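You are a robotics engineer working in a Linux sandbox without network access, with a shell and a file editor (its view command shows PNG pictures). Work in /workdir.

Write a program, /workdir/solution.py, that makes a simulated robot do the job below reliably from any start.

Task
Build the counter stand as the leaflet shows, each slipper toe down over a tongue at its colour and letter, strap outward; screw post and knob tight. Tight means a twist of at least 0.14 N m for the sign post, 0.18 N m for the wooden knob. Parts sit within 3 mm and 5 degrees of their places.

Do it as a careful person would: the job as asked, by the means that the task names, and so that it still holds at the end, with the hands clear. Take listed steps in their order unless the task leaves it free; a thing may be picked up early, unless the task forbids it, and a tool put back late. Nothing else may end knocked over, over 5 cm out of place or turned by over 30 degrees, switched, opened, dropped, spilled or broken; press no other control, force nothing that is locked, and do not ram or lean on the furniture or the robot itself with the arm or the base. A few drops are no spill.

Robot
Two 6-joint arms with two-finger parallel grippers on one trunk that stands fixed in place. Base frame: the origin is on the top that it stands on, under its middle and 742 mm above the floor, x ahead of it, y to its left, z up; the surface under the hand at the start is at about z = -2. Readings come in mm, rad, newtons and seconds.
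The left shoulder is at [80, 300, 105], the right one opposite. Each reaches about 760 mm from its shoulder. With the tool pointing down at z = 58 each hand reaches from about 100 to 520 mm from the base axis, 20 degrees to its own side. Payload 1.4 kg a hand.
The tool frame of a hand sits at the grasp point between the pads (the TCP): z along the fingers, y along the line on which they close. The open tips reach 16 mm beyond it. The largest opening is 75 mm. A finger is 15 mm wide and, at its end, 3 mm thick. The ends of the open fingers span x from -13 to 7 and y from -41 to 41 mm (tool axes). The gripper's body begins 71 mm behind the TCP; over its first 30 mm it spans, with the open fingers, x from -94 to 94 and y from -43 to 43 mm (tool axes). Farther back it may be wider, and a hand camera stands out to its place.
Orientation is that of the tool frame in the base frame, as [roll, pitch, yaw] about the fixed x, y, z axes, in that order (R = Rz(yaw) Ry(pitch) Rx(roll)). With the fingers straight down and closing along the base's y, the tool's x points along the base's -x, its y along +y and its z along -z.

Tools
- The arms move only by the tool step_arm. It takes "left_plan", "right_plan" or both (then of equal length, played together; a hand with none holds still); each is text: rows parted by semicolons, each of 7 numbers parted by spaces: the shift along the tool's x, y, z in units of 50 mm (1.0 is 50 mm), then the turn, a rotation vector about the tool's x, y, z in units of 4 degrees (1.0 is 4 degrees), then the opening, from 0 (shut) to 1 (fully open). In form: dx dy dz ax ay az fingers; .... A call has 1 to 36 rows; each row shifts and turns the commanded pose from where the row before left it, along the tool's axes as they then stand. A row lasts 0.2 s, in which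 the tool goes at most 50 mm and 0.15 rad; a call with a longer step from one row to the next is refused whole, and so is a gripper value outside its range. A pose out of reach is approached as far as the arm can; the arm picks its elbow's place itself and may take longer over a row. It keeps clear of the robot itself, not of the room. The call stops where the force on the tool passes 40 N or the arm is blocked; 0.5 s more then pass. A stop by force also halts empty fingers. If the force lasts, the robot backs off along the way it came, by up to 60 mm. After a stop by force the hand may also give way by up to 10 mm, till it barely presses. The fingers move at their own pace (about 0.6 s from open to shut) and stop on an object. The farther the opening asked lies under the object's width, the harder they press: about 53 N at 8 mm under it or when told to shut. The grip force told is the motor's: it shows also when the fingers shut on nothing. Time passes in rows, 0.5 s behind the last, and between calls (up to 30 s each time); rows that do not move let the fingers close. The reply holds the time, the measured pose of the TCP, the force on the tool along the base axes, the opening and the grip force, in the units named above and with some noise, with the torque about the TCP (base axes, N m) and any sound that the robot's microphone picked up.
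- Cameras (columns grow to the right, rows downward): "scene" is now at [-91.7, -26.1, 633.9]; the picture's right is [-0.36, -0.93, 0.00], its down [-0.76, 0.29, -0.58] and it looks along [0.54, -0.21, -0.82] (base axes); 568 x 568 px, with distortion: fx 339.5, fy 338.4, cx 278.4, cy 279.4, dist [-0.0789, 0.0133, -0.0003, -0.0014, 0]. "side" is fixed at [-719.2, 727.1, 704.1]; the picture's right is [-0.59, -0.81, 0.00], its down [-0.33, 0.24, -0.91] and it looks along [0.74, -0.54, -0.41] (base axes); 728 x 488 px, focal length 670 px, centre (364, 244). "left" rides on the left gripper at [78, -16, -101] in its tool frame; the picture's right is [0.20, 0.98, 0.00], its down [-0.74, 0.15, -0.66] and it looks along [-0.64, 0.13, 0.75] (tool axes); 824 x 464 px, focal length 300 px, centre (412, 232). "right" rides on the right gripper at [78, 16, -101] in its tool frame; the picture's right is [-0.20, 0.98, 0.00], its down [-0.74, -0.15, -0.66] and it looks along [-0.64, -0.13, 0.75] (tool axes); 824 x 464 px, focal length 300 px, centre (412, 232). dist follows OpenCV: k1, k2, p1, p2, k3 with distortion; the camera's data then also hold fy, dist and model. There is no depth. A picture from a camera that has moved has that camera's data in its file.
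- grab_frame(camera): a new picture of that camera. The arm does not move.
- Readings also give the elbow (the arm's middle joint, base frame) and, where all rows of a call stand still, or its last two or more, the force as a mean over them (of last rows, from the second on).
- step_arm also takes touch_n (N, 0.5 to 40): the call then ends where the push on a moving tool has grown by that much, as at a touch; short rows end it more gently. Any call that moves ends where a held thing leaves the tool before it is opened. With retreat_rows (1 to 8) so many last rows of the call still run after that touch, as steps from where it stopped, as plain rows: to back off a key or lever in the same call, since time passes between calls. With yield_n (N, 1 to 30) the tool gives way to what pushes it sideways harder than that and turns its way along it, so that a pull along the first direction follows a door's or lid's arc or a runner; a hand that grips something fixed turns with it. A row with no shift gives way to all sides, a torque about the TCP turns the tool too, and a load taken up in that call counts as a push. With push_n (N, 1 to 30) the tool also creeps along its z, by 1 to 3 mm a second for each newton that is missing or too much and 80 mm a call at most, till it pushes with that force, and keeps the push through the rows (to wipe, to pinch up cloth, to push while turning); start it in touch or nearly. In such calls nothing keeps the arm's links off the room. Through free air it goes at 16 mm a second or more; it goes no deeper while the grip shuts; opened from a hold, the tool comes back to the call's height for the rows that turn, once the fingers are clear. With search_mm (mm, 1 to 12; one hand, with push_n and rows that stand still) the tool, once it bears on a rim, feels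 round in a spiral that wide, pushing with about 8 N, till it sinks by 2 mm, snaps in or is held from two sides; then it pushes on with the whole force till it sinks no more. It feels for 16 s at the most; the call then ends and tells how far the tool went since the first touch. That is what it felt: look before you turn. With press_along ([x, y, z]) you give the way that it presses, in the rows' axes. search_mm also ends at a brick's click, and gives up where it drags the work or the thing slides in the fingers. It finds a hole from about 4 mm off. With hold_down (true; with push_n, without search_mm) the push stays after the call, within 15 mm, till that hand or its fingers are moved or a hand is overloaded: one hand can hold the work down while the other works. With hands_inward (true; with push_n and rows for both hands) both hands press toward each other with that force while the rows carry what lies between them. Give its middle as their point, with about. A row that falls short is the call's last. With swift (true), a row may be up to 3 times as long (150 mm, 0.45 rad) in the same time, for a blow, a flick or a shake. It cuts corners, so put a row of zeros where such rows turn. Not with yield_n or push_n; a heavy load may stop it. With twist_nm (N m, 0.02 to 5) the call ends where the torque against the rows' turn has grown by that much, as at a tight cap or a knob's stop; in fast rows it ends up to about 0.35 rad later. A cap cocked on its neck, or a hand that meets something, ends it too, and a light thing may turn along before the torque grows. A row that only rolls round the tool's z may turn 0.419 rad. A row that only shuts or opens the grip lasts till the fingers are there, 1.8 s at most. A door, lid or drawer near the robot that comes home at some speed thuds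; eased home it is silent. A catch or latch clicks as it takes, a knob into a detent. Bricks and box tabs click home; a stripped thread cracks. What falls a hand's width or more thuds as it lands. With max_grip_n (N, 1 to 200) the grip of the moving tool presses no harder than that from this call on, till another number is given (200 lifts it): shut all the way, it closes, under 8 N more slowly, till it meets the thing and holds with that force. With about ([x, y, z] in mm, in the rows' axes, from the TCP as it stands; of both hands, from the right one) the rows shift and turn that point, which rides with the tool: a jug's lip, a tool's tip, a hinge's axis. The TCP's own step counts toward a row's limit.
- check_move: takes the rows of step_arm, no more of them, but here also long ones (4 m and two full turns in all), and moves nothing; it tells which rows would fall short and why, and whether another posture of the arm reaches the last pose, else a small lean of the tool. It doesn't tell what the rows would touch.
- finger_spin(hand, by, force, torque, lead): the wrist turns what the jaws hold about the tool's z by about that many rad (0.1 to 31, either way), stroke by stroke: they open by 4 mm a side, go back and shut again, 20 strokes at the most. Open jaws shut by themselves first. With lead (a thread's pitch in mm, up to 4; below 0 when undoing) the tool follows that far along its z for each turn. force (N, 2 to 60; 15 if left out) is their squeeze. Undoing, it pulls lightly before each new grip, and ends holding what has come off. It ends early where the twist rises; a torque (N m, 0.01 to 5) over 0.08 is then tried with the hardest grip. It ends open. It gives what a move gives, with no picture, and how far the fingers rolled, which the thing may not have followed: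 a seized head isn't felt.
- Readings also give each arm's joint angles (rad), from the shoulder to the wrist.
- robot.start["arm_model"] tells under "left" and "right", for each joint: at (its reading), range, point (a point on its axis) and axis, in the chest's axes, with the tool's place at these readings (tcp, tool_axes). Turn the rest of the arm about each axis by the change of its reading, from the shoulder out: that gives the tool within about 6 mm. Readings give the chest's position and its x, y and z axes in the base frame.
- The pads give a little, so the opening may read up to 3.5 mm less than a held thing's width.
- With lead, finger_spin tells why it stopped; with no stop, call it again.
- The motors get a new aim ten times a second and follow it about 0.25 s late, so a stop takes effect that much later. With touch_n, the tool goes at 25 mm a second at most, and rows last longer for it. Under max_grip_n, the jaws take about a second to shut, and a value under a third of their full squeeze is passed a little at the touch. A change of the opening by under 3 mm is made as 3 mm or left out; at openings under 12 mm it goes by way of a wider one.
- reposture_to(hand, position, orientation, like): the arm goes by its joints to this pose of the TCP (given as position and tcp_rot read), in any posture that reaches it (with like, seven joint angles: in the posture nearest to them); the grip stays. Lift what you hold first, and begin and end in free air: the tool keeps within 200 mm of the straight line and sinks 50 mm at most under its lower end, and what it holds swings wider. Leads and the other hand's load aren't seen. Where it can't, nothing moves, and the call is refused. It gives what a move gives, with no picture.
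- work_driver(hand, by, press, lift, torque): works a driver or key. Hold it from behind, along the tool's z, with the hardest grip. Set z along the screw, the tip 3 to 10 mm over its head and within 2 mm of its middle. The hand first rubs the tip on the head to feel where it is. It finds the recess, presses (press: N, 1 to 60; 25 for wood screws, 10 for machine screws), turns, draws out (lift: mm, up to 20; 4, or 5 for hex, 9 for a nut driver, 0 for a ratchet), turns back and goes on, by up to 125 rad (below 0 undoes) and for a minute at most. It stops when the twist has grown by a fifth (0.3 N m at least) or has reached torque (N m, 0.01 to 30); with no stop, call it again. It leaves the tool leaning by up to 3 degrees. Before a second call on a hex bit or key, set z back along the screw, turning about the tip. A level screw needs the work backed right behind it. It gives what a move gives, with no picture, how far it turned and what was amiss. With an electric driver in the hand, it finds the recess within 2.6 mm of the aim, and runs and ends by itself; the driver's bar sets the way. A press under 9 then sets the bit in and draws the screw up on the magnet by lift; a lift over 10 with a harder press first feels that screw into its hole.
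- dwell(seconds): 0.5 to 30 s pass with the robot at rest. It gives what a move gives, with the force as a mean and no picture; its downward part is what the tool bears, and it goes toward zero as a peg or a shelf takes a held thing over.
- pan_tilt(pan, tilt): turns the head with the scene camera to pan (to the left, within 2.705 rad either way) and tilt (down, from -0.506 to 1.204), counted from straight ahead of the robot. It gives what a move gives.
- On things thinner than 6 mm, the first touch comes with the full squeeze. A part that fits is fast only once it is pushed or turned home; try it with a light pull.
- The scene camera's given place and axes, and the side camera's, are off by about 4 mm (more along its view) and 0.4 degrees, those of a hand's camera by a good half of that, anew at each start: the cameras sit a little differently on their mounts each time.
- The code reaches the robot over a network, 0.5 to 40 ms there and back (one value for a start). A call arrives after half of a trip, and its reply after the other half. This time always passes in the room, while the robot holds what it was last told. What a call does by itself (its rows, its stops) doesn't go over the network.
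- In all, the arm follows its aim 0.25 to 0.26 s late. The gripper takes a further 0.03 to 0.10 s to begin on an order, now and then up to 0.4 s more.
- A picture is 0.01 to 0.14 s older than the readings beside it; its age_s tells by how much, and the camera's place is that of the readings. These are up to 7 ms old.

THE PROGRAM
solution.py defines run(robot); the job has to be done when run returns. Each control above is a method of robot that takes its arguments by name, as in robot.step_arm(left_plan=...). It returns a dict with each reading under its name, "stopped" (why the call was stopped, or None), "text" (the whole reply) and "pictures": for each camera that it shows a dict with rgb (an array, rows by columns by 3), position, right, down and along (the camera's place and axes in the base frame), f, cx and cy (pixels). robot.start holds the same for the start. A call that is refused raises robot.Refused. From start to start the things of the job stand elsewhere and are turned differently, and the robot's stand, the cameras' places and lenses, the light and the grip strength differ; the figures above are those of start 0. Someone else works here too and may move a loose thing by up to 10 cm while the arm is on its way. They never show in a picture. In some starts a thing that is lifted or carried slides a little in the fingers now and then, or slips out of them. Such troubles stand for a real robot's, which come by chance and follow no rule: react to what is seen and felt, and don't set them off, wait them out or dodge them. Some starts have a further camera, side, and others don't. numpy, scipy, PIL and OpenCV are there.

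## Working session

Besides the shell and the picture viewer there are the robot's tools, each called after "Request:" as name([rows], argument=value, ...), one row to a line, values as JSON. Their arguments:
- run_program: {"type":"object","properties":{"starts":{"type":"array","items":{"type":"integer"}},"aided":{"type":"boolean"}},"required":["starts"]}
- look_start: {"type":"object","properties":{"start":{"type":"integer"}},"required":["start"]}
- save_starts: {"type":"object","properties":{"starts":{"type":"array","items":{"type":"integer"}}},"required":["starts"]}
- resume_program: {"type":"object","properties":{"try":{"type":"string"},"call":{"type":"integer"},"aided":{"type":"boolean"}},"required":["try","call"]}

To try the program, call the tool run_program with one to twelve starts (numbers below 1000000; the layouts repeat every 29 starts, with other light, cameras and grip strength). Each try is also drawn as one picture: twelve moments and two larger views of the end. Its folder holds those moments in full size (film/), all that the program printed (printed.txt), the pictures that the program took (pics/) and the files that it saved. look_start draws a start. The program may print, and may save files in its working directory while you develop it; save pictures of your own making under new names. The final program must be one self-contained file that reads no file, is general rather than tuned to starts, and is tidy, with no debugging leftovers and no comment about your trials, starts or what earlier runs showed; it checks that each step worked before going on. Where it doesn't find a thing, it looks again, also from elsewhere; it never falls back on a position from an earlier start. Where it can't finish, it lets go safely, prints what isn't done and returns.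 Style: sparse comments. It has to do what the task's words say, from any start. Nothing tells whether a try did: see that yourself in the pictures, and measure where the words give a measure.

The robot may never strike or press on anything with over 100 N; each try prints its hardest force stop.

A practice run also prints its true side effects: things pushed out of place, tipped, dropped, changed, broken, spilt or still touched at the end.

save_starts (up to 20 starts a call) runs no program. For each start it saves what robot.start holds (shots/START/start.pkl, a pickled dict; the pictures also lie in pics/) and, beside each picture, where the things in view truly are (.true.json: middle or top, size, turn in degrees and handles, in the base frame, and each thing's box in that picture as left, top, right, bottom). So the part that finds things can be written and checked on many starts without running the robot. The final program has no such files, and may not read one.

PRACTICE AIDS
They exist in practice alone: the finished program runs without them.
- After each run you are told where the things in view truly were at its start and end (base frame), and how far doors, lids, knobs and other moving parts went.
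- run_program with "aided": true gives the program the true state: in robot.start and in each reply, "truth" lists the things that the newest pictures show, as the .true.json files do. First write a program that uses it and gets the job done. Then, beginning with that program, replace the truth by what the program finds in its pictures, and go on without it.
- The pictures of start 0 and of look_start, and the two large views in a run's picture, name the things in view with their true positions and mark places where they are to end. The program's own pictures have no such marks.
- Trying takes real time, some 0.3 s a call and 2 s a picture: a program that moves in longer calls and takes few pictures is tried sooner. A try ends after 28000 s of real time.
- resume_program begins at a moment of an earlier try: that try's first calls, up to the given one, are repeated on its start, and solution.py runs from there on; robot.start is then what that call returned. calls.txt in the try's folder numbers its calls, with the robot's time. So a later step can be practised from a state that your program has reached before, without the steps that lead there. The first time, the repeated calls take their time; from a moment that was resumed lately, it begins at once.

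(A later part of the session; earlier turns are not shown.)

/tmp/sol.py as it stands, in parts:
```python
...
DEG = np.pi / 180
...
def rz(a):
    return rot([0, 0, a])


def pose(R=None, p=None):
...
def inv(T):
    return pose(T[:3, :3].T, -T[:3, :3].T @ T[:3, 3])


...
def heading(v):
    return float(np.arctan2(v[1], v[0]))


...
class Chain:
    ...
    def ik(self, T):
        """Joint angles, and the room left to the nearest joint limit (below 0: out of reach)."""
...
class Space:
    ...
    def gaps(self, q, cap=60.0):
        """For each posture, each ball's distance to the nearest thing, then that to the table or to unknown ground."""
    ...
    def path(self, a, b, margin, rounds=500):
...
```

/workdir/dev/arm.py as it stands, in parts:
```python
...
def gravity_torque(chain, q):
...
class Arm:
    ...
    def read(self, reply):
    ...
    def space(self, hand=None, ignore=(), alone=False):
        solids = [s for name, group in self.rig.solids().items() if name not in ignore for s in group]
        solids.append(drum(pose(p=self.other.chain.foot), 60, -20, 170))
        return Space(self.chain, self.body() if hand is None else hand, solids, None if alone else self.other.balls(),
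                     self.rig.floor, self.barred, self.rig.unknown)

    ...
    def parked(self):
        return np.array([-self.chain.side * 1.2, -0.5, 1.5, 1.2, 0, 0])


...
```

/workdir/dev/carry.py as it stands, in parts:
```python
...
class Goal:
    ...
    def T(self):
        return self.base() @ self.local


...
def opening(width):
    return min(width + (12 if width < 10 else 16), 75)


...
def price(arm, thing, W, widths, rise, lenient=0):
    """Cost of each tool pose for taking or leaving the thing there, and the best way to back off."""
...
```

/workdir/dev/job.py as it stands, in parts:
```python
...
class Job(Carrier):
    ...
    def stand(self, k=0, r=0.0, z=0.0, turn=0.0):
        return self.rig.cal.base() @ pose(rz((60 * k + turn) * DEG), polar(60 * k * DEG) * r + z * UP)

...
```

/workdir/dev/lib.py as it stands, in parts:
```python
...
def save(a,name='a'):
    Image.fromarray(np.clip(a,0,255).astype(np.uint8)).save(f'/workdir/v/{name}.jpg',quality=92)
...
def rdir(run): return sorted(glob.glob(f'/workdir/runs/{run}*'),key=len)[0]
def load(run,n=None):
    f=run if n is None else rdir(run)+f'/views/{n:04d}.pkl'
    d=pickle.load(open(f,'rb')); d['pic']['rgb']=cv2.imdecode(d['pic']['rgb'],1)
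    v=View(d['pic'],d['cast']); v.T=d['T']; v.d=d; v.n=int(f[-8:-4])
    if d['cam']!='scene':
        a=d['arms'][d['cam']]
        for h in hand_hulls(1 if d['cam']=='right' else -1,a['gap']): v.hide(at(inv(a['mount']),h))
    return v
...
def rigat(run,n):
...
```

```bash
cd /workdir/dev; python3 - <<'E'
import re
def show(f,names):
    s=open(f).read()
    for n in names:
        m=re.search(r'\n( *)def %s\(.*?(?=\n\1def |\n\nclass |\n\ndef |\Z)'%n,s,re.S)
        print(m.group(0))
show('arm.py',['goto','park','follow','allowed','space'])
show('carry.py',['price','approach','travel','get_clear','withdraw','give_way'])
E
ls /workdir/runs | tail -14; tail -60 /workdir/runs/067_start306/calls.txt | cut -c1-220
```

```text
    def goto(self, q, onward=()):
        space = self.space()
        for margin, rounds in ((24, 100), (14, 200), (7, 400)):
            way = space.path(self.q, q, margin, rounds)
            if way and self.follow(way, onward):
                return
        raise Blocked("no clear way for the %s arm" % self.name)


    def park(self, postures=()):
        """Fold up and outward, leaning farther out where the other arm would come near in these postures."""
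        q, space = self.parked() + np.outer([0, 0.4, 0.75], [0, 1, -1, 0, 0, 0]), self.space()
        space.other = self.other.balls(np.vstack([self.other.q, np.reshape(postures, (-1, 6))]))
        q = q[np.argmax(space.clearance(q, 30))]
        if travel(self.q, q) > 30:
            self.goto(q)


    def follow(self, way, onward=()):
        qs, pace = [], 34 if self.held else 44
        for a, b in zip(way, way[1:]):
            Ts = self.chain.fk(np.linspace(a, b, 7))
            length = 6 * max(max(d, t * 320) for d, t in map(apart, Ts, Ts[1:]))
            qs += [a + (b - a) * s for s in eased(max(length, travel(a, b) / 2), pace)]
        if not self.allowed(qs + list(onward)):
            return False
        if self.send(self.aims_for(qs)):
            raise Trouble("the %s arm was stopped on its way" % self.name)
        self.learn()
        return True


    def allowed(self, qs):
        """Ask the robot about these postures; one that it finds too near its body is shunned from then on."""
        qs = qs[::-1][::len(qs) // 36 + 1][::-1]
        rows = self.rows(np.clip(self.aims_for(qs), self.motors.lo, self.motors.hi))
        short = re.search(r"row (\d+): ([^;]*); short by", self.rig.robot.check_move(**rows)["text"])
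        if short and "body" in short[2]:
            self.barred.append(qs[int(short[1]) - 1])
        return not short


    def space(self, hand=None, ignore=(), alone=False):
        solids = [s for name, group in self.rig.solids().items() if name not in ignore for s in group]
        solids.append(drum(pose(p=self.other.chain.foot), 60, -20, 170))
        return Space(self.chain, self.body() if hand is None else hand, solids, None if alone else self.other.balls(),
                     self.rig.floor, self.barred, self.rig.unknown)


def price(arm, thing, W, widths, rise, lenient=0):
    """Cost of each tool pose for taking or leaving the thing there, and the best way to back off."""
    best, ways = np.full(len(W), np.inf), np.zeros(len(W))
    for way in (0, 0.5, 1):
        q, room = arm.chain.ik(np.stack([W, backed(W, 1, rise / 2), backed(W, 1, rise), backed(W, way, 36)], 1))
        room, clear = room.min(1) + 0.012 * min(lenient, 2), np.zeros(len(W))
        across = np.abs(((backed(W, way, 1) - W)[:, :3, 3] * W[:, :3, 1]).sum(1))
        todo = (room > 0.01) & np.isinf(best) & (across < 0.25) & (way == 0 or thing.name != "post")
        for width in np.unique(widths[todo]):
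            i = np.flatnonzero(todo & (widths == width))
            space = arm.space(hand_balls(min(width + 10, 75), 7), [thing.name], True)
            gaps = space.gaps(q[i].reshape(-1, 6), 25).reshape(len(i), 4, 2, -1)
            gaps[:, :, 1, -2 * len(FINGER_BALLS):] = 8 + 8 * (gaps[:, :, 1, -2 * len(FINGER_BALLS):] - 8)
            clear[i] = gaps.min((1, 2, 3)) + lenient
        ok = todo & (clear > 8)
        best[ok] = 0.12 / (room[ok] + 0.03) + 5 / (clear[ok] - 5.5) + 0.3 * way + 2 * np.maximum(q[ok, 0, 1] - 0.7, 0)
        ways[ok] = way
    return best, ways


    def approach(self, arm, W, way):
        """Go to where the fingers can slide on to W: from behind it, or failing that from beside it."""
        q, room = arm.chain.ik(np.array([backed(W, way, far) for far in (60, 48, 36, 18, 0)]))
        self.give_way(arm, q, 50)
        try:
            self.travel(arm, q[np.argmax(np.where(room > 0, arm.space().clearance(q, 14), -99)[:3])], q[3:])
        except Blocked:
            poses = [backed(W, way, far) @ pose(p=[x, 0, 0]) for far in (45, 30) for x in (-25, 25, -38, 38)]
            beside, room = arm.chain.ik(np.array(poses))
            clear = np.where(room > 0, arm.space().clearance(beside, 14), 0)
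            if clear.max() < 5:
                raise
            self.travel(arm, beside[clear.argmax()], q[3:])


    def travel(self, arm, q, onward=()):
        self.give_way(arm, q, 25)
        if not arm.space().path(arm.q, q, 20, 25):
            self.give_way(arm, q, np.inf)
        arm.goto(q, onward)


    def get_clear(self, arm):
        for _ in range(2):
            if arm.space().clearance(arm.q)[0] < 4:
                if not arm.held:
                    arm.jaws(max(arm.opening, arm.gap + 10))
                self.withdraw(arm)


    def withdraw(self, arm, way=None):
        """Back off by the planned way if there is one within reach, else by the clearest."""
        start, shares = arm.T, (0.15, 0.3, 0.6, 1, 1)
        anywhere = [shifted(start, 45 * unit(d)) for d in (-start[:3, 2], UP, *self.rig.rng.normal(size=(200, 3)))]
        for poses in [anywhere] if way is None else [[backed(start, way, far) for far in (36, 48, 60)], anywhere]:
            q, room = arm.chain.ik(np.array([[blend(start, T, s) for s in shares] for T in poses]))
            clear = arm.space().clearance(q.reshape(-1, 6), 12).reshape(room.shape).sum(1)
            clear += arm.space(hand_balls(0)).clearance(q[:, -1], 4) / 2
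            if room.min(1).max() > -0.02:
                return arm.line(poses[np.argmax(np.where(room.min(1) > -0.02, clear, -np.inf))], 12)

064_start283
065_start258
066_start259
067_start300
067_start301
067_start302
067_start304
067_start305
067_start306
067_start307
067_start308
067_start309
067_start310
067_start311
717 1313.5 s check_move
718 1319.6 s step_arm
719 1320.0 s check_move
720 1325.2 s step_arm
721 1325.9 s reposture_to
722 1325.9 s grab_frame
723 1325.9 s grab_frame
724 1327.8 s step_arm
725 1327.8 s grab_frame
726 1327.8 s grab_frame
727 1330.6 s step_arm
728 1332.7 s step_arm
729 1334.8 s step_arm
730 1339.8 s step_arm
731 1339.8 s grab_frame
732 1339.8 s grab_frame
733 1343.4 s step_arm
734 1346.8 s step_arm
735 1347.9 s step_arm
736 1350.2 s step_arm
737 1350.2 s grab_frame
738 1350.2 s grab_frame
739 1351.0 s check_move
740 1354.5 s step_arm
741 1354.5 s grab_frame
742 1357.1 s step_arm
743 1358.2 s step_arm
744 1361.3 s step_arm
745 1362.4 s step_arm
746 1364.8 s step_arm
747 1364.8 s grab_frame
748 1364.8 s grab_frame
749 1365.6 s check_move
750 1368.5 s step_arm
751 1368.5 s grab_frame
752 1371.1 s step_arm
753 1372.2 s step_arm
754 1374.3 s step_arm
755 1375.5 s step_arm
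756 1377.8 s step_arm
757 1377.8 s grab_frame
758 1377.8 s grab_frame
759 1378.3 s check_move
760 1381.4 s step_arm
761 1383.7 s check_move
762 1384.6 s step_arm
763 1387.0 s check_move
764 1387.9 s step_arm
765 1390.2 s check_move
766 1391.1 s step_arm
767 1393.5 s check_move
768 1394.4 s step_arm
769 1396.7 s check_move
770 1397.6 s step_arm
771 1399.9 s check_move
772 1400.8 s step_arm
773 1403.0 s check_move
774 1403.9 s step_arm
775 1406.0 s check_move
776 1411.8 s step_armTraceback (most recent call last):
  File "<stdin>", line 8, in <module>
  File "<stdin>", line 6, in show
AttributeError: 'NoneType' object has no attribute 'group'
```

```bash
cd /workdir/dev; cat plan.py; grep -n -A12 "def give_way" scout.py; cat /workdir/runs/067_start306/printed.txt | tail -20; ls /workdir/runs/067_start306/ /workdir/runs/067_start306/pics | tail -12
```

```text
# Collision model and path search. The arm is a set of balls; things are boxes and upright drums.

def balls(a, b, r, n, r2=None):
    return np.column_stack([np.linspace(a, b, n), np.linspace(r, r if r2 is None else r2, n)])


def box(T, half):
    return T, np.array(half, float), False


def drum(T, radius, z0, z1):
    return T @ pose(p=[0, 0, (z0 + z1) / 2]), np.array([radius, radius, (z1 - z0) / 2]), True


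def solid_distance(solid, P):
    T, half, round_ = solid
    d = np.abs((P - T[:3, 3]) @ T[:3, :3])
    if round_:
        d = np.stack([np.hypot(d[..., 0], d[..., 1]) - half[0], d[..., 2] - half[2]], -1)
    else:
        d = d - half
    out = np.maximum(d, 0)
    return np.sqrt((out * out).sum(-1)) + np.minimum(d.max(-1), 0)


def ball_gaps(P, r, Q, s):
    return np.sqrt(np.maximum((P * P).sum(-1)[..., None] - 2 * P @ Q.T + (Q * Q).sum(-1), 0)) - r[:, None] - s


def ray_entry(solid, eye, D, grow):
    """Share of each ray eye + t D at which it enters the solid, or infinity."""
    T, half, round_ = solid
    o, d, half = (eye - T[:3, 3]) @ T[:3, :3], D @ T[:3, :3] + 1e-9, half + grow
    ends = np.sort([(-half - o) / d, (half - o) / d], 0)
    first, last = ends[0].max(1), ends[1].min(1)
    if round_:
        a, b = (d[:, :2] ** 2).sum(1), d[:, :2] @ o[:2]
        root = np.sqrt(np.maximum(b * b - a * (o[:2] @ o[:2] - half[0] ** 2), 0))
        first, last = np.maximum(first, (-b - root) / a), np.minimum(last, (root - b) / a)
    return np.where((first < last) & (last > 0), first, np.inf)


ARM_BALLS = {
    1: balls([0, 0, -220], [0, 0, 0], 45, 6, 55),
    2: np.vstack([balls([-200, 0, 0], [-170, 0, 0], 50, 2), balls([-130, 0, 0], [0, 0, 0], 38, 5, 42)]),
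    3: np.array([[-35, 0, 35, 34], [0, 0, 65, 42], [0, 0, 0, 38]], float),
}


PALM_BALLS = np.vstack([balls([-44, 0, -140], [-44, 0, -108], 36, 2), balls([-24, -30, -84], [-24, 30, -84], 20, 3),
                        balls([-72, -28, -83], [-72, 28, -83], 21, 3), balls([0, 0, -112], [55, 0, -104], 12, 4, 20),
                        [[82, -12, -105, 24], [82, 12, -105, 24]]])
FINGER_BALLS = np.vstack([balls([4, 1.5, 12], [2, 3, -10], 4.5, 4, 6), balls([-7, 1.5, 10], [-21, 3, -11], 4.5, 4, 6),
                          balls([-1, 5, -22], [-5, 10, -58], 9, 3, 15), balls([-25, 5, -22], [-58, 10, -66], 9, 4, 17),
                          [[-25, 10, -52, 14], [-84, 11, -68, 14]]])
FINGERTIPS = np.array([[x, s * y, z] for x, y, z in ((7, 2, 16), (0, 2, 15.4), (-13.7, 2.5, 8.8), (8, 6, -12), (-29, 6, -12))
                       for s in (1, -1)])


def hand_balls(gap, trim=0.0):
    finger = FINGER_BALLS + [0, gap / 2, 0, 0]
    finger[:-1, 3] -= trim
    return np.vstack([PALM_BALLS, finger, finger * [1, -1, 1, 1]])


def arm_balls(chain, q, hand):
    Rs, ps = chain.frames(q)
    parts = [(Rs[j], ps[j], b) for j, b in ARM_BALLS.items()] + [(Rs[5] @ TOOL0, ps[5], hand)]
    P = np.concatenate([b[:, :3] @ np.swapaxes(R, -1, -2) + p[..., None, :] for R, p, b in parts], -2)
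    return P, np.concatenate([b[:, 3] for _, _, b in parts])


def wary(r):
    """The radii of an arm's balls toward the other arm, from whose wrist the robot keeps well away."""
    return r + 20 * (np.arange(len(r)) == 14)


class Space:
    """What one arm, with what it holds, has to keep clear of."""
    rng = np.random.default_rng(0)

    def __init__(self, chain, hand, solids, other, floor, barred, unknown):
        self.chain, self.hand, self.solids, self.other, self.floor, self.barred = chain, hand, solids, other, floor, barred
        self.column, self.unknown = drum(pose(p=chain.foot), 70, -20, 150), unknown
        self.middles = np.array([s[0][:3, 3] for s in solids])
        self.sizes = np.array([[np.linalg.norm(s[1])] for s in solids])

    def gaps(self, q, cap=60.0):
        """For each posture, each ball's distance to the nearest thing, then that to the table or to unknown ground."""
        P, r = arm_balls(self.chain, np.atleast_2d(q), self.hand)
        d = np.full(P.shape[:2], float(cap))
        flat, radii, best = P.reshape(-1, 3), np.tile(r, len(P)), d.reshape(-1)
        lo, hi = (flat - radii[:, None]).min(0) - cap, (flat + radii[:, None]).max(0) + cap
        for k in np.flatnonzero(((self.middles + self.sizes > lo) & (self.middles - self.sizes < hi)).all(1)):
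            off = flat - self.middles[k]
            near = np.flatnonzero(np.einsum("ij,ij->i", off, off) < (self.sizes[k] + radii + cap) ** 2)
            if len(near):
                best[near] = np.minimum(best[near], solid_distance(self.solids[k], flat[near]) - radii[near])
        d[:, :2] = np.minimum(d[:, :2] * [3, 2], cap)  # The shoulder hardly strays, and so needs less margin.
        n = len(self.hand)
        own = (np.linalg.norm(P[:, -n:, None] - P[:, None, :5], axis=-1) - r[:5]).min(2)
        d[:, -n:] = np.minimum(d[:, -n:], np.minimum(own, solid_distance(self.column, P[:, -n:])) - r[-n:])
        if self.other is not None:
            d = np.minimum(d, ball_gaps(P, wary(r), *self.other).min(2) - 6)
        for posture in self.barred:
            d[:, 2] = np.minimum(d[:, 2], travel(q, posture) ** 2 / 150)
        return np.hstack([d, np.min([P[..., 2] - self.floor, *(solid_distance(s, P) for s in self.unknown)], 0) - r])

    def clearance(self, q, cap=60.0):
        return self.gaps(q, cap).min(1)

    def free(self, a, b, margin, ends):
        q = np.linspace(a, b, int(travel(a, b) / 9) + 2)
        n = len(ends[0][1]) // 2
        # From a tight spot the way has to widen, save at the shoulder, which can't get away.
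        need, widening = np.repeat([margin, 2.5 * margin], n), np.tile(0.12 * np.clip(np.arange(n) - 1, -0.3, 1), 2)
        for end, has in ends:
            need = np.minimum(need, np.maximum(has - 1 + widening * travel(q, end)[:, None], has - 15))
        return all((self.gaps(q[k::4], margin + 1) >= need[k::4]).all() for k in range(min(4, len(q))))

    def path(self, a, b, margin, rounds=500):
        ends = [(q, self.gaps(q)[0]) for q in (a, b)]
        if self.free(a, b, margin, ends):
            return [a, b]
        trees = [([a], [-1]), ([b], [-1])]
        lo = np.maximum(np.minimum(a, b) - [0.7, 0.9, 0.9, 1.0, 0.7, 0.7], self.chain.lo + 0.03)
        hi = np.minimum(np.maximum(a, b) + [0.7, 0.3, 0.7, 0.7, 0.7, 0.7], self.chain.hi - 0.03)

        def grow(tree, goal, steps):
            nodes, parents = tree
            k = int(np.argmin(travel(np.array(nodes), goal)))
            for _ in range(steps):
                far = travel(nodes[k], goal)
                q = nodes[k] + (goal - nodes[k]) * min(1, 90 / max(far, 1e-6))
                if self.chain.ik(self.chain.fk(q))[1] < 0 or not self.free(nodes[k], q, margin, ends):
                    break
                nodes.append(q)
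                parents.append(k)
                k = len(nodes) - 1
                if far <= 90:
                    return k, True
            return k, False

        def branch(tree, k):
            return [] if k < 0 else branch(tree, tree[1][k]) + [tree[0][k]]

        for i in range(rounds):
            one, two = trees[i % 2], trees[1 - i % 2]
            k, _ = grow(one, self.rng.uniform(lo, hi), 3)
            m, met = grow(two, one[0][k], 40)
            if met:
                way = branch(one, k) + branch(two, m)[::-1]
                return self.shorten(way[::-1] if i % 2 else way, margin, ends)
        return None

    def shorten(self, way, margin, ends):
        out, i = [way[0]], 0
        while i < len(way) - 1:
            i = next((j for j in range(len(way) - 1, i + 1, -1) if self.free(way[i], way[j], margin, ends)), i + 1)
            out.append(way[i])
        return out


def travel(a, b):
    return np.linalg.norm((a - b) * [480, 450, 380, 240, 180, 110], axis=-1)
145:    def give_way(self, arm, postures, gap):
146-        if not arm.other.held and ball_gaps(*arm.balls(postures), *arm.other.balls()).min() < gap:
147-            arm.other.park(postures)
148-
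149-    def loose(self):
150-        rack = self.rig.things["rack"]
151-        return [t for t in self.rig.things.values() if not (t.mounted or t.hand or t in rack.seats or isinstance(t, Leaflet))]
152-
153-    def fit_all(self, thing, views, T, spread, pivot):
154-        """Fit the thing to one picture after another; gives the share of its outline that they bear out, and its pose."""
155-        for reach in (16, 8):
156-            stiff, shares = np.linalg.inv(variance(np.multiply(spread, reach / 7), inv(T) @ pivot)), []
157-            for view in views:
Setback: no clear way for the right arm
Setback: no clear way for the right arm
Setback: no clear way for the right arm
Setback: no clear way for the right arm
Setback: no clear way for the right arm
Setback: no clear way for the right arm
Setback: no clear way for the right arm
Setback: no clear way for the right arm
Not done: the sign
Not done: the knob
Not done: setting the slippers straight
Not done: a last look at the sign
Stopped: no clear way for the right arm
788_right.json
788_right.png
794_left.json
794_left.png
795_right.json
795_right.png
798_right.json
798_right.png
805_left.json
805_left.png
806_right.json
806_right.png
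```

```bash
cd /workdir/dev; cat lib.py; grep CHECKPOINT ../runs/056_start219/log.txt ../runs/056_start221/log.txt | tail -50 | cut -c1-150; grep -n -A32 "^class Sign" parts.py
```

```text
import os,sys,pickle,glob,time
for _f in 'geo kin plan vis models parts see arm scout carry job'.split():
    _p=f'/workdir/dev/{_f}.py'
    if os.path.exists(_p): exec(compile(open(_p).read(),_p,'exec'))
from PIL import Image
np.set_printoptions(precision=2,suppress=True,linewidth=170)
def save(a,name='a'):
    Image.fromarray(np.clip(a,0,255).astype(np.uint8)).save(f'/workdir/v/{name}.jpg',quality=92)
def tile(ims,cols):
    h=max(i.shape[0] for i in ims);w=max(i.shape[1] for i in ims)
    M=np.zeros(((len(ims)+cols-1)//cols*h,cols*w,3),np.uint8)
    for k,i in enumerate(ims):
        if i.ndim==2: i=np.dstack([i]*3)
        M[k//cols*h:k//cols*h+i.shape[0],k%cols*w:k%cols*w+i.shape[1]]=np.clip(i,0,255)
    return M
def tget(tr,n): return [t for t in tr if n in t['name']]
def tpose(t): return pose(rz(t['yaw']*DEG),t['centre'])
def draw(v,fit=None,k=0,C=None,outline=None,T=None,S=1,img=None,col=(0,255,0)):
    im=cv2.resize(np.clip(v.rgb*np.where(v.hidden,.8,1)[...,None],0,255).astype(np.uint8),None,fx=S,fy=S,interpolation=cv2.INTER_CUBIC) if img is None else img
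    C=v.T if C is None else C
    if T is None and fit is not None: T=fit.T
    def dots(uv,c):
        for u in np.clip((uv+.5)*S-.5,-99,9999): cv2.circle(im,tuple(u.round().astype(int)),1 if S>1 else 0,c,-1)
    if outline:
        M=inv(C)@T
        for g in outline(inv(M)[:3,3]): dots(v.pixels(at(M,g[1])),col)
    if fit is not None: dots(fit.hits,(255,0,0))
    return im
def rdir(run): return sorted(glob.glob(f'/workdir/runs/{run}*'),key=len)[0]
def load(run,n=None):
    f=run if n is None else rdir(run)+f'/views/{n:04d}.pkl'
    d=pickle.load(open(f,'rb')); d['pic']['rgb']=cv2.imdecode(d['pic']['rgb'],1)
    v=View(d['pic'],d['cast']); v.T=d['T']; v.d=d; v.n=int(f[-8:-4])
    if d['cam']!='scene':
        a=d['arms'][d['cam']]
        for h in hand_hulls(1 if d['cam']=='right' else -1,a['gap']): v.hide(at(inv(a['mount']),h))
    return v
def tagged(run,tag):
    return [f for f in sorted(glob.glob(rdir(run)+'/views/*.pkl')) if tag in pickle.load(open(f,'rb'))['tag']]
def sends(run):
    f=open(rdir(run)+'/sends.pkl','rb'); S=[]
    while True:
        try: S.append(pickle.load(f))
        except EOFError: return S
def plot(series,w=400,h=260,title=''):
    im=np.full((h,w,3),255,np.uint8); X=np.concatenate([s[0] for s in series]);Y=np.concatenate([s[1] for s in series])
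    x0,x1,y0,y1=X.min(),X.max()+1e-9,Y.min(),Y.max()+1e-9
    f=lambda x,y:(int(30+(x-x0)/(x1-x0)*(w-40)),int(h-18-(y-y0)/(y1-y0)*(h-36)))
    if y0<0<y1: cv2.line(im,f(x0,0),f(x1,0),(180,180,180))
    for k,s in enumerate(series):
        for x,y in zip(*s[:2]): cv2.circle(im,f(x,y),2,[(255,0,0),(0,0,255),(0,160,0),(200,120,0),(160,0,160),(0,160,160)][k%6],-1)
    for t,p in ((title,(w//3,12)),('%.3g'%y1,(0,20)),('%.3g'%y0,(0,h-20)),('%.3g'%x0,(25,h-3)),('%.3g'%x1,(w-45,h-3))): cv2.putText(im,t,p,0,.38,(0,0,0))
    return im

_TH={}
def mk(k,s):
    if k not in _TH: _TH[k]=Rack([]) if k=='rack' else Tongue(k) if 'tongue' in k else Slipper(k,k.split()[0]) if ' ' in k else globals()[k.capitalize()]()
    t=_TH[k]
    if s.get('foot'): t.shape(t.model(t.colour,s['foot']))
    return t
def placed(v,k):
    s=v.d['things'][k]; return v.d['arms'][s['hand']]['T']@s['grip'] if s['hand'] else s['T']
def show(run,ns,names=(),cols=2,name='a',scale=1):
    ims=[]
    for n in ns:
        v=load(run,n); im=draw(v,outline=base_outline([]),T=v.d['base'])
        for k in names: im=draw(v,outline=mk(k,v.d['things'][k]).outline,T=placed(v,k),img=im)
        cv2.putText(im,'%d %s'%(n,v.d['cam']),(5,18),0,.6,(255,255,0),2); ims.append(cv2.resize(im,None,fx=scale,fy=scale,interpolation=cv2.INTER_AREA))
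    save(tile(ims,cols),name)
def zoom(run,ns,names,centre,half=70,S=4,cols=2,name='a',raw=False):
    ims=[]
    for n in ns:
        v=load(run,n); im=draw(v,S=S) if raw else draw(v,outline=base_outline([]),T=v.d['base'],S=S)
        for k in names: im=draw(v,outline=mk(k,v.d['things'][k]).outline,T=placed(v,k),img=im,S=S)
        c=np.clip(v.project(centre(v)).round().astype(int),half,[v.w-half,v.h-half])
        im=im[(c[1]-half)*S:(c[1]+half)*S,(c[0]-half)*S:(c[0]+half)*S].copy()
        cv2.putText(im,'%d %s'%(n,v.d['cam']),(5,18),0,.6,(255,255,0),2); ims.append(im)
    save(tile(ims,cols),name)
def cpload(run,n): return pickle.load(open(rdir(run)+f'/cp{n}.pkl','rb'))
def rigat(run,n):
    d=cpload(run,n); st=pickle.load(open('/workdir/shots/0/start.pkl','rb'))
    class R: start=st; Refused=KeyError
    rig=Rig(R); vars(rig.cal).update(d['cal']); vars(rig).update(d['rig'])
    for a,s in zip(rig.arms,d['arms']): vars(a.drive).update(s.pop('drive')); vars(a).update(s); a.set_limits(); a.chain.stance=a.stance()
    for k,s in d['things'].items():
        kind,hand=s.pop('kind'),s.pop('hand'); t=rig.things[k]; seats=s.pop('seats'); s.pop('misses',0); vars(t).update(s)
        if kind=='Slipper': t.wear(t.foot)
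        if kind=='Rack': t.fill({rig.things[n]:T for n,T in seats.items()})
        if hand: t.hand=rig.arms[hand=='right']; t.hand.held=t
    job=Job(rig); job.tongues,job.slippers=({k:rig.things[n] for k,n in d.items()} for d in getattr(rig,'jobstate',({},{})))
    return rig,job

def rigview(run,n,_c={}):
    if run not in _c: _c[run]=rigat(run,max(int(os.path.basename(f)[2:-4]) for f in glob.glob(rdir(run)+'/cp*.pkl')))
    rig,job=_c[run]; v=load(run,n); d=v.d
    class A: pass
    arms={}
    for a in rig.arms:
        x=arms[a.name]=A(); s=d['arms'][a.name]; x.name=a.name; x.T=s['T']; x.b=arm_balls(a.chain,s['q'],hand_balls(s['gap']))
    for k,s in d['things'].items():
        t=rig.things[k]; t.T,t.grip,t.hand,t.lost=s['T'],s['grip'],arms.get(s['hand']),False
    if d['cam']!='scene': v.arm=arms[d['cam']]; v.balls=arms['left' if d['cam']=='right' else 'right'].b
    return rig,job,v
../runs/056_start219/log.txt:   0.0 CHECKPOINT 0 looking over the table cpu 1
../runs/056_start219/log.txt: 182.7 CHECKPOINT 99 the tongue at purple L cpu 25
../runs/056_start219/log.txt: 248.8 CHECKPOINT 131 the tongue at teal R cpu 30
../runs/056_start219/log.txt: 306.4 CHECKPOINT 161 the tongue at purple R cpu 35
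../runs/056_start219/log.txt: 356.4 CHECKPOINT 189 the tongue at teal L cpu 39
../runs/056_start219/log.txt: 411.7 CHECKPOINT 219 the tongue at orange L cpu 43
../runs/056_start219/log.txt: 467.8 CHECKPOINT 250 the tongue at orange R cpu 47
../runs/056_start219/log.txt: 520.4 CHECKPOINT 281 making room round the stand cpu 50
../runs/056_start219/log.txt: 520.4 CHECKPOINT 281 the slipper at orange L cpu 50
../runs/056_start219/log.txt: 609.4 CHECKPOINT 331 the slipper at orange R cpu 60
../runs/056_start219/log.txt: 704.3 CHECKPOINT 385 the slipper at purple L cpu 66
../runs/056_start219/log.txt: 807.3 CHECKPOINT 442 the slipper at purple R cpu 73
../runs/056_start219/log.txt: 916.9 CHECKPOINT 506 the slipper at teal R cpu 80
../runs/056_start219/log.txt:1042.8 CHECKPOINT 573 the slipper at teal L cpu 88
../runs/056_start219/log.txt:1099.5 CHECKPOINT 606 the post cpu 92
../runs/056_start219/log.txt:1359.8 CHECKPOINT 714 the sign cpu 102
../runs/056_start219/log.txt:1478.9 CHECKPOINT 782 the knob cpu 111
../runs/056_start219/log.txt:1845.1 CHECKPOINT 910 setting the slippers straight cpu 115
../runs/056_start219/log.txt:2000.7 CHECKPOINT 993 a last look at the sign cpu 126
../runs/056_start221/log.txt:   0.0 CHECKPOINT 0 looking over the table cpu 1
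../runs/056_start221/log.txt: 171.6 CHECKPOINT 94 the tongue at teal R cpu 23
../runs/056_start221/log.txt: 223.7 CHECKPOINT 122 the tongue at purple L cpu 28
../runs/056_start221/log.txt: 268.1 CHECKPOINT 151 the tongue at teal L cpu 32
../runs/056_start221/log.txt: 312.5 CHECKPOINT 178 the tongue at purple R cpu 36
../runs/056_start221/log.txt: 368.2 CHECKPOINT 209 the tongue at orange R cpu 41
../runs/056_start221/log.txt: 411.8 CHECKPOINT 238 the tongue at orange L cpu 44
../runs/056_start221/log.txt: 488.0 CHECKPOINT 278 making room round the stand cpu 48
../runs/056_start221/log.txt: 488.0 CHECKPOINT 278 the slipper at orange R cpu 49
../runs/056_start221/log.txt: 580.6 CHECKPOINT 331 the slipper at orange L cpu 57
../runs/056_start221/log.txt: 645.0 CHECKPOINT 364 the slipper at purple L cpu 62
../runs/056_start221/log.txt: 740.2 CHECKPOINT 417 the slipper at purple R cpu 71
../runs/056_start221/log.txt: 864.9 CHECKPOINT 487 the slipper at teal R cpu 80
../runs/056_start221/log.txt: 947.0 CHECKPOINT 536 the slipper at teal L cpu 87
../runs/056_start221/log.txt:1076.8 CHECKPOINT 609 the post cpu 96
../runs/056_start221/log.txt:1317.9 CHECKPOINT 706 the sign cpu 106
../runs/056_start221/log.txt:1436.4 CHECKPOINT 778 the knob cpu 115
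../runs/056_start221/log.txt:1803.7 CHECKPOINT 922 setting the slippers straight cpu 121
../runs/056_start221/log.txt:2084.6 CHECKPOINT 1083 a last look at the sign cpu 146
183:class Sign(Thing):
184-    weight = 0.5
185-    play = [0.5, 0.5, 3, 0.5, 0.5, 4], np.eye(4)
186-    rests = [np.eye(4), pose(rx(90 * DEG), 10 * UP), pose(ry(90 * DEG), 60 * UP)]
187-
188-    def __init__(self):
189-        grasps = []
190-        for x in (-40, 0, 40):
191-            grasps += fan([x, 0, 34], [0, 1, 0], -UP, range(-180, 180, 10), 20, abs(x) / 80)
192-            grasps += fan([x, 0, 25], UP, [0, 1, 0], range(0, 360, 15), 50, 1)
193-            for up in (np.array([0, s, 0.0]) for s in (1, -1)):
194-                grasps += [(above(G, 50, -10, up), 50, 1.5) for G, _, _ in fan([x, 0, 25], UP, -up, range(-70, 71, 10), 50)]
195-            for skew in (-40, -20, 20, 40):
196-                grasps += fan([x, 0, 42], polar((90 + skew) * DEG), -UP, range(-70, 71, 20), 20 + abs(skew),
197-                              MAKESHIFT + abs(skew) / 10)
198-        cloud = np.vstack([balls([-49, 0, z], [49, 0, z], 17, 6) for z in (12, 38)])
199-        super().__init__("sign", "pink", [("pink", corners([-60, -10, 0], [60, 10, 50]))],
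200-                         [box(pose(p=[0, 0, 25]), [60, 10, 25])], cloud, grasps)
201-
202-    def gripped(self, G, width):
203-        if abs(G[1, 1]) < 0.5:
204-            return np.eye(4), width
205-        return pose(rz(np.arctan(-G[0, 1] / G[1, 1])), G[:3, 3]) @ pose(p=-G[:3, 3]), 20
206-
207-
208-class Knob(Thing):
209-    swings = (0.1, 15, 30, 38, 45, 52, 60, 75, 90)
210-    rests = [np.eye(4), pose(rx(np.pi), 28 * UP), pose(rx(75 * DEG), 10.7 * UP), pose(rx(90 * DEG), 16 * UP)]
211-
212-    def __init__(self):
213-        head = lathe([(11, 14), (16, 18), (16, 25), (15, 27), (12.5, 28)])
214-        grasps = [(G @ pose(p=-5 * UP), width, cost) for G, width, cost in round_grasps([(22, 0)], self.swings, 32)]
215-        super().__init__("knob", "wood", [("wood", head), ("wood", lathe([(11, 0), (11, 15)]))], [drum(pose(), 16, 0, 28)],
```

```bash
cd /workdir/runs/067_start306; ls . film; ls pics | tail -24 | grep png; cat pics/806_right.json; tail -3 calls.txt
```

```text
.:
calls.txt
film
film.png
pics
printed.txt
solution.py

film:
00_0s.png
01_66s.png
02_166s.png
03_285s.png
04_457s.png
05_594s.png
06_681s.png
07_801s.png
08_999s.png
09_1117s.png
10_1298s.png
11_1412s.png
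772_right.png
773_left.png
778_right.png
779_left.png
784_left.png
785_right.png
788_right.png
794_left.png
795_right.png
798_right.png
805_left.png
806_right.png
{"position": [326.7, -325.3, 221.4], "right": [-0.8953, 0.3212, 0.3085], "down": [0.1801, -0.3722, 0.9105], "along": [0.4073, 0.8708, 0.2753], "f": 299.5, "cx": 412.0, "cy": 232.0, "age_s": 0.025}774 1403.9 s step_arm
775 1406.0 s check_move
776 1411.8 s step_arm
```

```bash
cd /workdir/runs/067_start306; python3 - <<'E'
from PIL import Image
a=Image.open('film/11_1412s.png').convert('RGB');b=Image.open('pics/806_right.png').convert('RGB');c=Image.open('pics/805_left.png').convert('RGB')
print(a.size)
M=Image.new('RGB',(max(a.width,824)+824,max(a.height,928)));M.paste(a,(0,0));M.paste(b,(max(a.width,824),0));M.paste(c,(max(a.width,824),464));M.thumbnail((1500,1000));M.save('/workdir/v/a.jpg')
E
```

```text
(640, 400)
```

View /workdir/v/a.jpg

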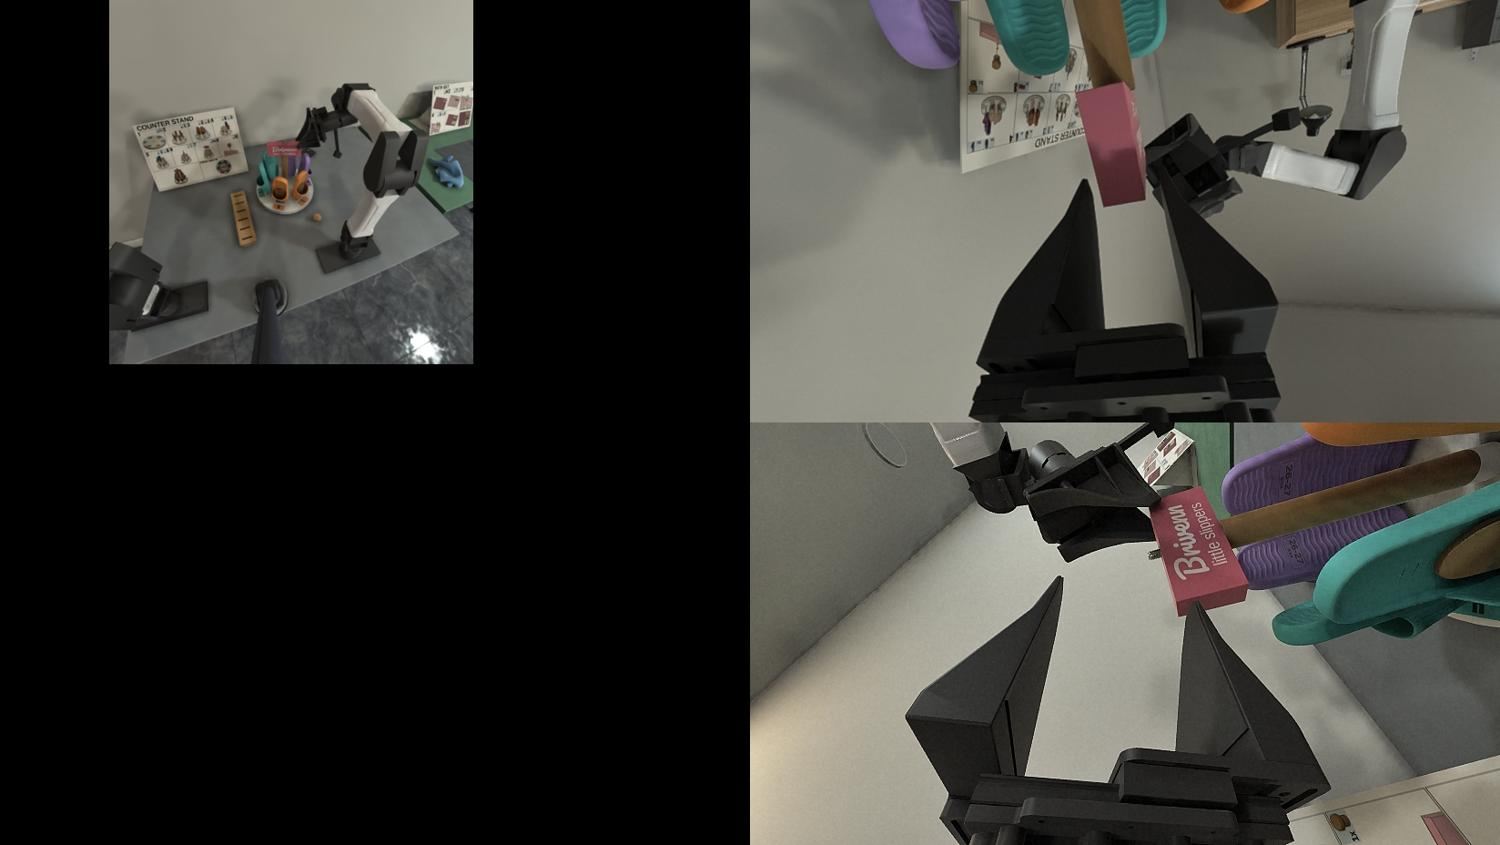

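```bash
cd /workdir/dev; sed -n 124,193p arm.py; sed -n 411,436p arm.py; grep -n -A45 "def ik" kin.py | head -80
```

```text
    def __init__(self, rig, name):
        self.rig, self.name, self.chain, self.motors = rig, name, Chain(name), Chain(name)
        self.slot, self.drive = 0 if name == "left" else len(Calibration.ARM), Drive()
        self.slack, self.held, self.cast, self.opening, self.barred = np.zeros(6), None, None, 75.0, []
        self.read(rig.robot.start)
        self.aim, self.last = self.reading.copy(), self.reading.copy()
        self.blank = View(rig.robot.start["pictures"][name])
        self.told_mount = inv(self.motors.fk(self.reading)) @ self.blank.told
        self.set_limits()

    def read(self, reply):
        T = pose(Rot.from_euler("xyz", reply[self.name + "_tcp_rot"]).as_matrix(), reply[self.name + "_position"])
        s = self.motors.side
        q = (np.delete(reply[self.name + "_joint angles"], 2) - [0, 0, 0, 0, np.pi / 2, 0]) * [s, 1, 1, 1, -s, s]
        F, w = self.motors.fk(q), np.array([0.01, 0.01, 0.01, 1.5, 1.5, 1.5])
        J, miss = self.motors.jac(q) * w[:, None], np.r_[T[:3, 3] - F[:3, 3], rotvec(T[:3, :3] @ F[:3, :3].T)] * w
        self.reading = q + np.linalg.solve(J.T @ J + np.eye(6), J.T @ miss)
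        self.load = gravity_torque(self.motors, self.reading)
        self.gap, self.squeeze = reply[self.name + "_finger_gap"], reply[self.name + "_finger_force"]
        self.force, self.torque = (np.array(reply[self.name + k]) for k in ("_contact_force", "_torque"))  # DEV

    def set_limits(self):
        offset = self.rig.cal.part(self, Calibration.OFFSET)
        self.chain.lo = self.motors.lo + np.maximum(offset, -0.02) + [0.02, 0.02, 0.2, 0.02, 0.02, 0.02]
        self.chain.hi = self.motors.hi + np.minimum(offset, 0.02) - 0.02

    def error(self, q, x=None, load=None):
        cal = self.rig.cal
        offset, passing, sag = (cal.part(self, which, x) for which in (cal.OFFSET, cal.PASSING, cal.SAG))
        load = gravity_torque(self.motors, q) if load is None else load
        return offset + passing + (self.SAG + sag) * load + np.tanh(load / 0.05) * [0, 0, 0, 0, 0.0015, 0]

    def mount(self, x=None):
        return self.told_mount @ twist(self.rig.cal.part(self, Calibration.MOUNT, x))

    def stance(self, x=None):
        cal = self.rig.cal
        return shifted(twist(cal.part(self, cal.STANCE, x)), self.chain.foot + cal.part(self, cal.SHIFT, x))

    @property
    def q(self):
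        return self.reading + self.slack + self.error(self.reading, None, self.load)

    def tool(self, x=None):
        T = self.motors.fk(self.reading + self.slack + self.error(self.reading, x, self.load))
        return self.stance(x) @ shifted(T, -self.chain.foot)

    T = property(tool)

    def camera(self, x=None):
        return self.tool(x) @ self.mount(x)

    @property
    def other(self):
        return self.rig.arms[self.name == "left"]

    def body(self):
        hand = hand_balls(max(self.gap, self.opening))
        return np.vstack([hand, self.held.balls(self.held.grip)]) if self.held else hand

    def balls(self, q=None):
        P, r = arm_balls(self.chain, self.q if q is None else q, self.body())
        return P.reshape(-1, 3), np.resize(wary(r), P.size // 3)

    def space(self, hand=None, ignore=(), alone=False):
        solids = [s for name, group in self.rig.solids().items() if name not in ignore for s in group]
        solids.append(drum(pose(p=self.other.chain.foot), 60, -20, 170))
        return Space(self.chain, self.body() if hand is None else hand, solids, None if alone else self.other.balls(),
                     self.rig.floor, self.barred, self.rig.unknown)

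    def take_best(self, q, cost, margin):
        space, order = self.space(), np.argsort(cost)[:2000]
        for i in range(0, len(order), 40):
            some = q[order[i:i + 40]]
            for goal in some[space.clearance(some) > margin][:1]:
                way = space.path(self.q, goal, min(margin, 22), 80)
                if way and self.follow(way):
                    return True
        return False

    def fold(self):
        lifted, folded = self.q, self.parked()
        lifted[1], folded[0] = -0.1, lifted[0]
        self.follow([self.q, lifted, folded, self.parked()])

    def park(self, postures=()):
        """Fold up and outward, leaning farther out where the other arm would come near in these postures."""
        q, space = self.parked() + np.outer([0, 0.4, 0.75], [0, 1, -1, 0, 0, 0]), self.space()
        space.other = self.other.balls(np.vstack([self.other.q, np.reshape(postures, (-1, 6))]))
        q = q[np.argmax(space.clearance(q, 30))]
        if travel(self.q, q) > 30:
            self.goto(q)

    def parked(self):
        return np.array([-self.chain.side * 1.2, -0.5, 1.5, 1.2, 0, 0])

49:    def ik(self, T):
50-        """Joint angles, and the room left to the nearest joint limit (below 0: out of reach)."""
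51-        T = inv(self.stance) @ T
52-        R = T[..., :3, :3] @ TOOL0.T
53-        w = T[..., :3, 3] - R @ LINKS[5]
54-        yaw, r = np.arctan2(w[..., 1], w[..., 0]), np.hypot(w[..., 0], w[..., 1])
55-        R = spin(2, -yaw) @ R
56-        swing = np.arcsin(np.clip(R[..., 1, 0], -1, 1))
57-        pitch = np.arctan2(-R[..., 2, 0], R[..., 0, 0])
58-        roll = np.arctan2(-R[..., 1, 2], R[..., 1, 1])
59-        x, z = r - 20 - 74 * np.cos(pitch), w[..., 2] - 105 + 74 * np.sin(pitch)
60-        d, a, b = np.hypot(x, z), 264.0, np.hypot(245, 60)
61-        c = (d * d - a * a - b * b) / (2 * a * b)
62-        bend = np.arccos(np.clip(c, -1, 1))
63-        q2 = np.arctan2(x, z) - np.arctan2(b * np.sin(bend), a + b * np.cos(bend))
64-        q3 = bend + np.arctan2(60, 245)
65-        q = np.stack([yaw, q2, q3, wrap(pitch + np.pi / 2 - q2 - q3), swing, roll], -1)
66-        room = np.minimum(self.room(q), (r - 60) / 200)
67-        return q, np.where(np.abs(c) > 1, np.minimum(room, 1 - np.abs(c)), room)
68-
69-    def room(self, q):
70-        return np.minimum(q - self.lo, self.hi - q).min(-1)
```

```bash
cd /workdir/dev; cat > w1.py <<'E'
from lib import *
import lib,json
lib.note=lambda *a:None
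rig,job=rigat('056_start219',782)
L,R=rig.arms
print(job.stand()[:3,3],heading(job.stand()[:3,0])/DEG)
def q_from(arm,f):
    d=json.load(open(f)); C=pose(np.column_stack([d['right'],d['down'],d['along']]),d['position'])
    return arm.motors.ik(C@inv(arm.told_mount))
q,room=q_from(R,'../runs/067_start306/pics/806_right.json'); print(q,room)
R.reading=q;R.load=gravity_torque(R.motors,q);R.slack*=0;R.gap=R.opening=opening(20)
L.reading=L.parked();L.load=gravity_torque(L.motors,L.reading)
print(R.q,R.chain.lo,R.chain.hi)
sign=rig.things['sign'];T0=sign.T.copy()
for a in (-20,-14,-7,0,7,14,20):
    sign.T=T0@pose(rz(a*DEG)); sp=R.space(); g=sp.gaps(R.q)[0]
    t=time.time(); r=[bool(sp.path(R.q,R.parked(),m,n)) for m,n in ((24,100),(14,200),(7,400))]
    print(a,np.argsort(g)[:6],np.sort(g)[:6],r,time.time()-t)
E
python3 w1.py
```

```text
[ 395.34 -150.7    24.47] -88.68789022940545
[-0.15  0.1   1.46  1.45  1.17 -1.29] 0.08028320503124386
[-0.15  0.11  1.46  1.41  1.21 -1.36] [-2.55 -1.51  0.5  -1.53 -1.47 -2.06] [2.57 2.04 2.98 1.47 1.53 1.97]
-20 [32 31 30 34 35 33] [-2.42 -2.15 -1.32 -1.21  1.55  2.7 ] [False, False, True] 1.22232985496521
-14 [32 31 34 30 35 33] [3.41 3.55 3.57 3.68 5.21 5.49] [False, False, False] 2.049424171447754
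-7 [49 48 47 51 52 50] [-0.51 -0.16  0.52  0.86  2.56  3.56] [False, False, True] 1.2083892822265625
0 [48 47 51 49 52 50] [-6.99 -5.5  -4.92 -2.39  0.28  3.7 ] [False, False, True] 1.115818977355957
7 [47 48 51 49 52 50] [-11.66  -7.92  -6.04  -2.     0.28   3.91] [True, True, True] 0.2520477771759033
14 [47 48 51 49 52 50] [-11.15  -8.21  -6.04  -2.56   0.28   3.14] [True, True, True] 0.15584397315979004
20 [51 47 48 49 52 50] [-6.04 -5.87 -3.19 -0.22  0.28  5.13] [True, True, True] 0.0273282527923584
```

```bash
cd /workdir/dev; cat > w2.py <<'E'
from lib import *
import lib,json,re
lib.note=lambda *a:None
run=sys.argv[1]
n=int(re.search(r'CHECKPOINT (\d+) the knob',open(rdir(run)+'/log.txt').read())[1])
rig,job=rigat(run,n)
print(job.stand()[:3,3],heading(job.stand()[:3,0])/DEG)
sign=rig.things['sign']
narrow=sign.widths<=30
angles=np.arange(-96,97,6)
for len_ in (0,2):
    ok=np.array([[np.isfinite(price(arm,sign,job.stand(z=190,turn=a)@sign.grasps,sign.widths,0,len_)[0]) for a in angles] for arm in rig.arms])
    print('lenient',len_)
    for i,a in enumerate(angles): print(a,ok[:,i][:,narrow].sum(1),ok[:,i][:,sign.widths==50].sum(1), (ok[:,i]&ok[:,min(i+1,len(angles)-1)])[:,narrow].sum(1),end=' | ' if i%3<2 else '\n')
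E
time python3 w2.py 056_start221; tail -12 ../runs/067_start308/calls.txt; ls ../runs/067_start308/pics | tail -8
```

```text
[374.02 205.53  19.74] -98.34883330200368
lenient 0
-96 [14  0] [ 8 14] [14  0] | -90 [15  0] [ 8 13] [14  0] | -84 [14  1] [ 7 11] [14  1]
-78 [15  3] [ 9 13] [14  2] | -72 [14  3] [10 14] [12  3] | -66 [13  5] [ 9 15] [12  5]
-60 [14  6] [12 16] [12  6] | -54 [14  6] [11 18] [10  6] | -48 [13  7] [10 14] [4 7]
-42 [4 8] [ 8 13] [0 8] | -36 [0 8] [10 14] [0 8] | -30 [0 9] [10 12] [0 8]
-24 [0 8] [ 9 14] [0 8] | -18 [0 8] [ 9 14] [0 8] | -12 [0 8] [12 16] [0 8]
-6 [0 8] [10 21] [0 7] | 0 [0 7] [11 19] [0 6] | 6 [0 6] [12 20] [0 5]
12 [0 5] [12 18] [0 4] | 18 [0 4] [11 15] [0 3] | 24 [3 3] [ 9 14] [3 2]
30 [12  3] [10 14] [10  1] | 36 [14  1] [10 16] [12  1] | 42 [14  1] [10 18] [11  0]
48 [12  0] [ 9 16] [12  0] | 54 [14  0] [11 18] [14  0] | 60 [15  0] [11 17] [15  0]
66 [15  0] [10 17] [14  0] | 72 [14  0] [10 17] [14  0] | 78 [15  0] [10 17] [14  0]
84 [14  0] [ 8 14] [14  0] | 90 [15  0] [ 8 13] [14  0] | 96 [14  1] [ 7 11] [14  1]
lenient 2
-96 [15  0] [16 31] [15  0] | -90 [15  1] [17 30] [15  1] | -84 [15  2] [14 29] [15  2]
-78 [15  3] [17 25] [15  3] | -72 [15  4] [16 27] [14  4] | -66 [14  5] [19 28] [12  5]
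-60 [15  6] [21 27] [14  6] | -54 [17  6] [21 27] [15  6] | -48 [16  7] [22 26] [4 7]
-42 [4 8] [26 26] [0 8] | -36 [0 8] [20 25] [0 8] | -30 [0 9] [20 23] [0 8]
-24 [0 8] [16 27] [0 8] | -18 [0 8] [20 28] [0 8] | -12 [0 8] [19 31] [0 8]
-6 [0 8] [19 32] [0 7] | 0 [0 7] [21 34] [0 7] | 6 [0 7] [18 32] [0 6]
12 [0 6] [17 29] [0 5] | 18 [0 5] [17 30] [0 4] | 24 [3 4] [19 30] [3 3]
30 [13  3] [22 29] [10  2] | 36 [15  2] [23 29] [13  1] | 42 [14  1] [21 30] [11  0]
48 [14  0] [21 28] [14  0] | 54 [15  0] [21 33] [15  0] | 60 [15  0] [20 32] [15  0]
66 [15  0] [20 33] [15  0] | 72 [15  0] [19 30] [15  0] | 78 [15  0] [18 31] [15  0]
84 [15  0] [16 31] [15  0] | 90 [15  1] [17 30] [15  1] | 96 [15  2] [14 29] [15  2]
766 1405.6 s check_move
767 1408.7 s step_arm
768 1408.7 s grab_frame
769 1411.3 s step_arm
770 1412.4 s step_arm
771 1416.3 s step_arm
772 1417.4 s step_arm
773 1419.6 s step_arm
774 1419.6 s grab_frame
775 1419.6 s grab_frame
776 1449.6 s check_move
777 1455.1 s step_arm
814_right.json
814_right.png
817_left.json
817_left.png
823_left.json
823_left.png
824_right.json
824_right.png
real	0m6.311s
user	0m6.430s
sys	0m0.064s
```

```bash
cd /workdir/runs; for d in 059_* 06[0-6]_*; do [ -f $d/log.txt ] && { r=$(grep -E "ROCK" $d/log.txt | awk '{printf "%s(%s) ",$3,$5}'); l=$(grep -h "still leans" $d/printed.txt | tr '\n' ' '); [ -n "$r$l" ] && echo "$d: $r $l"; }; done; grep -n -A16 "def close_on" ../dev/carry.py; grep -n "withdraw(" ../dev/{scout,carry,job,arm}.py; sed -n 17,31p ../dev/carry.py
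```

```text
059_start237:  The slipper at purple R still leans. 
059_start239: 1(0.50) 2(0.50) 2(0.50)  
059_start242: 5(1) 5(1) 5(1)  
059_start249: 1(1) 2(1) 1(1)  
059_start252: 4(1) 4(1) 4(1)  
060_start237: 0(0)  The slipper at purple R still leans. 
061_start237: 0(0)  
064_start256: 2(1)  
064_start257: 3(1)  
064_start259: 3(1)  
064_start261: 1(1) 2(1) 1(1) 0(1)  
064_start283: 2(1) 2(1)  
065_start258: 2(1)  
251:    def close_on(self, arm, W, way, width, thing):
252-        start, wide = arm.T, arm.opening
253-        stop = arm.trace([backed(W, way, 30), backed(W, way, 1.5)], 10)
254-        miss = at(inv(W), arm.T[:3, 3])
255-        if not stop and (abs(miss[1]) > 1 or np.linalg.norm(miss) > 2):
256-            stop = np.linalg.norm(miss) > 13 or arm.line(W, 2)
257-        if not stop:
258-            arm.grip(thing.squeeze, 2 if thing.squeeze > 20 else 9)
259-        note("closed", arm.gap, width, arm.squeeze, miss, untwist(inv(W) @ arm.T) * [1, 1, 1, 57, 57, 57])
260-        if not stop and max(width - thing.give, 0.3 * width) < arm.gap < width + 5:
261-            return True
262-        arm.jaws(wide)
263-        arm.line(start)
264-        arm.learn()
265-        return False
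266-
267-    def attach(self, thing, arm, width, T):
../dev/carry.py:240:                self.withdraw(arm)
../dev/carry.py:246:                self.withdraw(arm)
../dev/carry.py:340:        self.withdraw(arm, way)
../dev/carry.py:342:    def withdraw(self, arm, way=None):
../dev/job.py:243:            self.withdraw(arm)
../dev/job.py:381:                return self.withdraw(arm, way)
../dev/job.py:438:        self.withdraw(arm, way)
../dev/job.py:493:                self.withdraw(arm, back)
def offset(thing, T):
    return at(inv(T), thing.place[:3, 3])


def opening(width):
    return min(width + (12 if width < 10 else 16), 75)


def backed(W, way, far):
    """Tool poses drawn back along the fingers (way 0), straight up (1), or between the two."""
    d = way * UP - (1 - way) * W[..., :3, 2]
    out = W.copy()
    out[..., :3, 3] += far * d / (np.linalg.norm(d, axis=-1, keepdims=True) + 1e-9)
    return out
```

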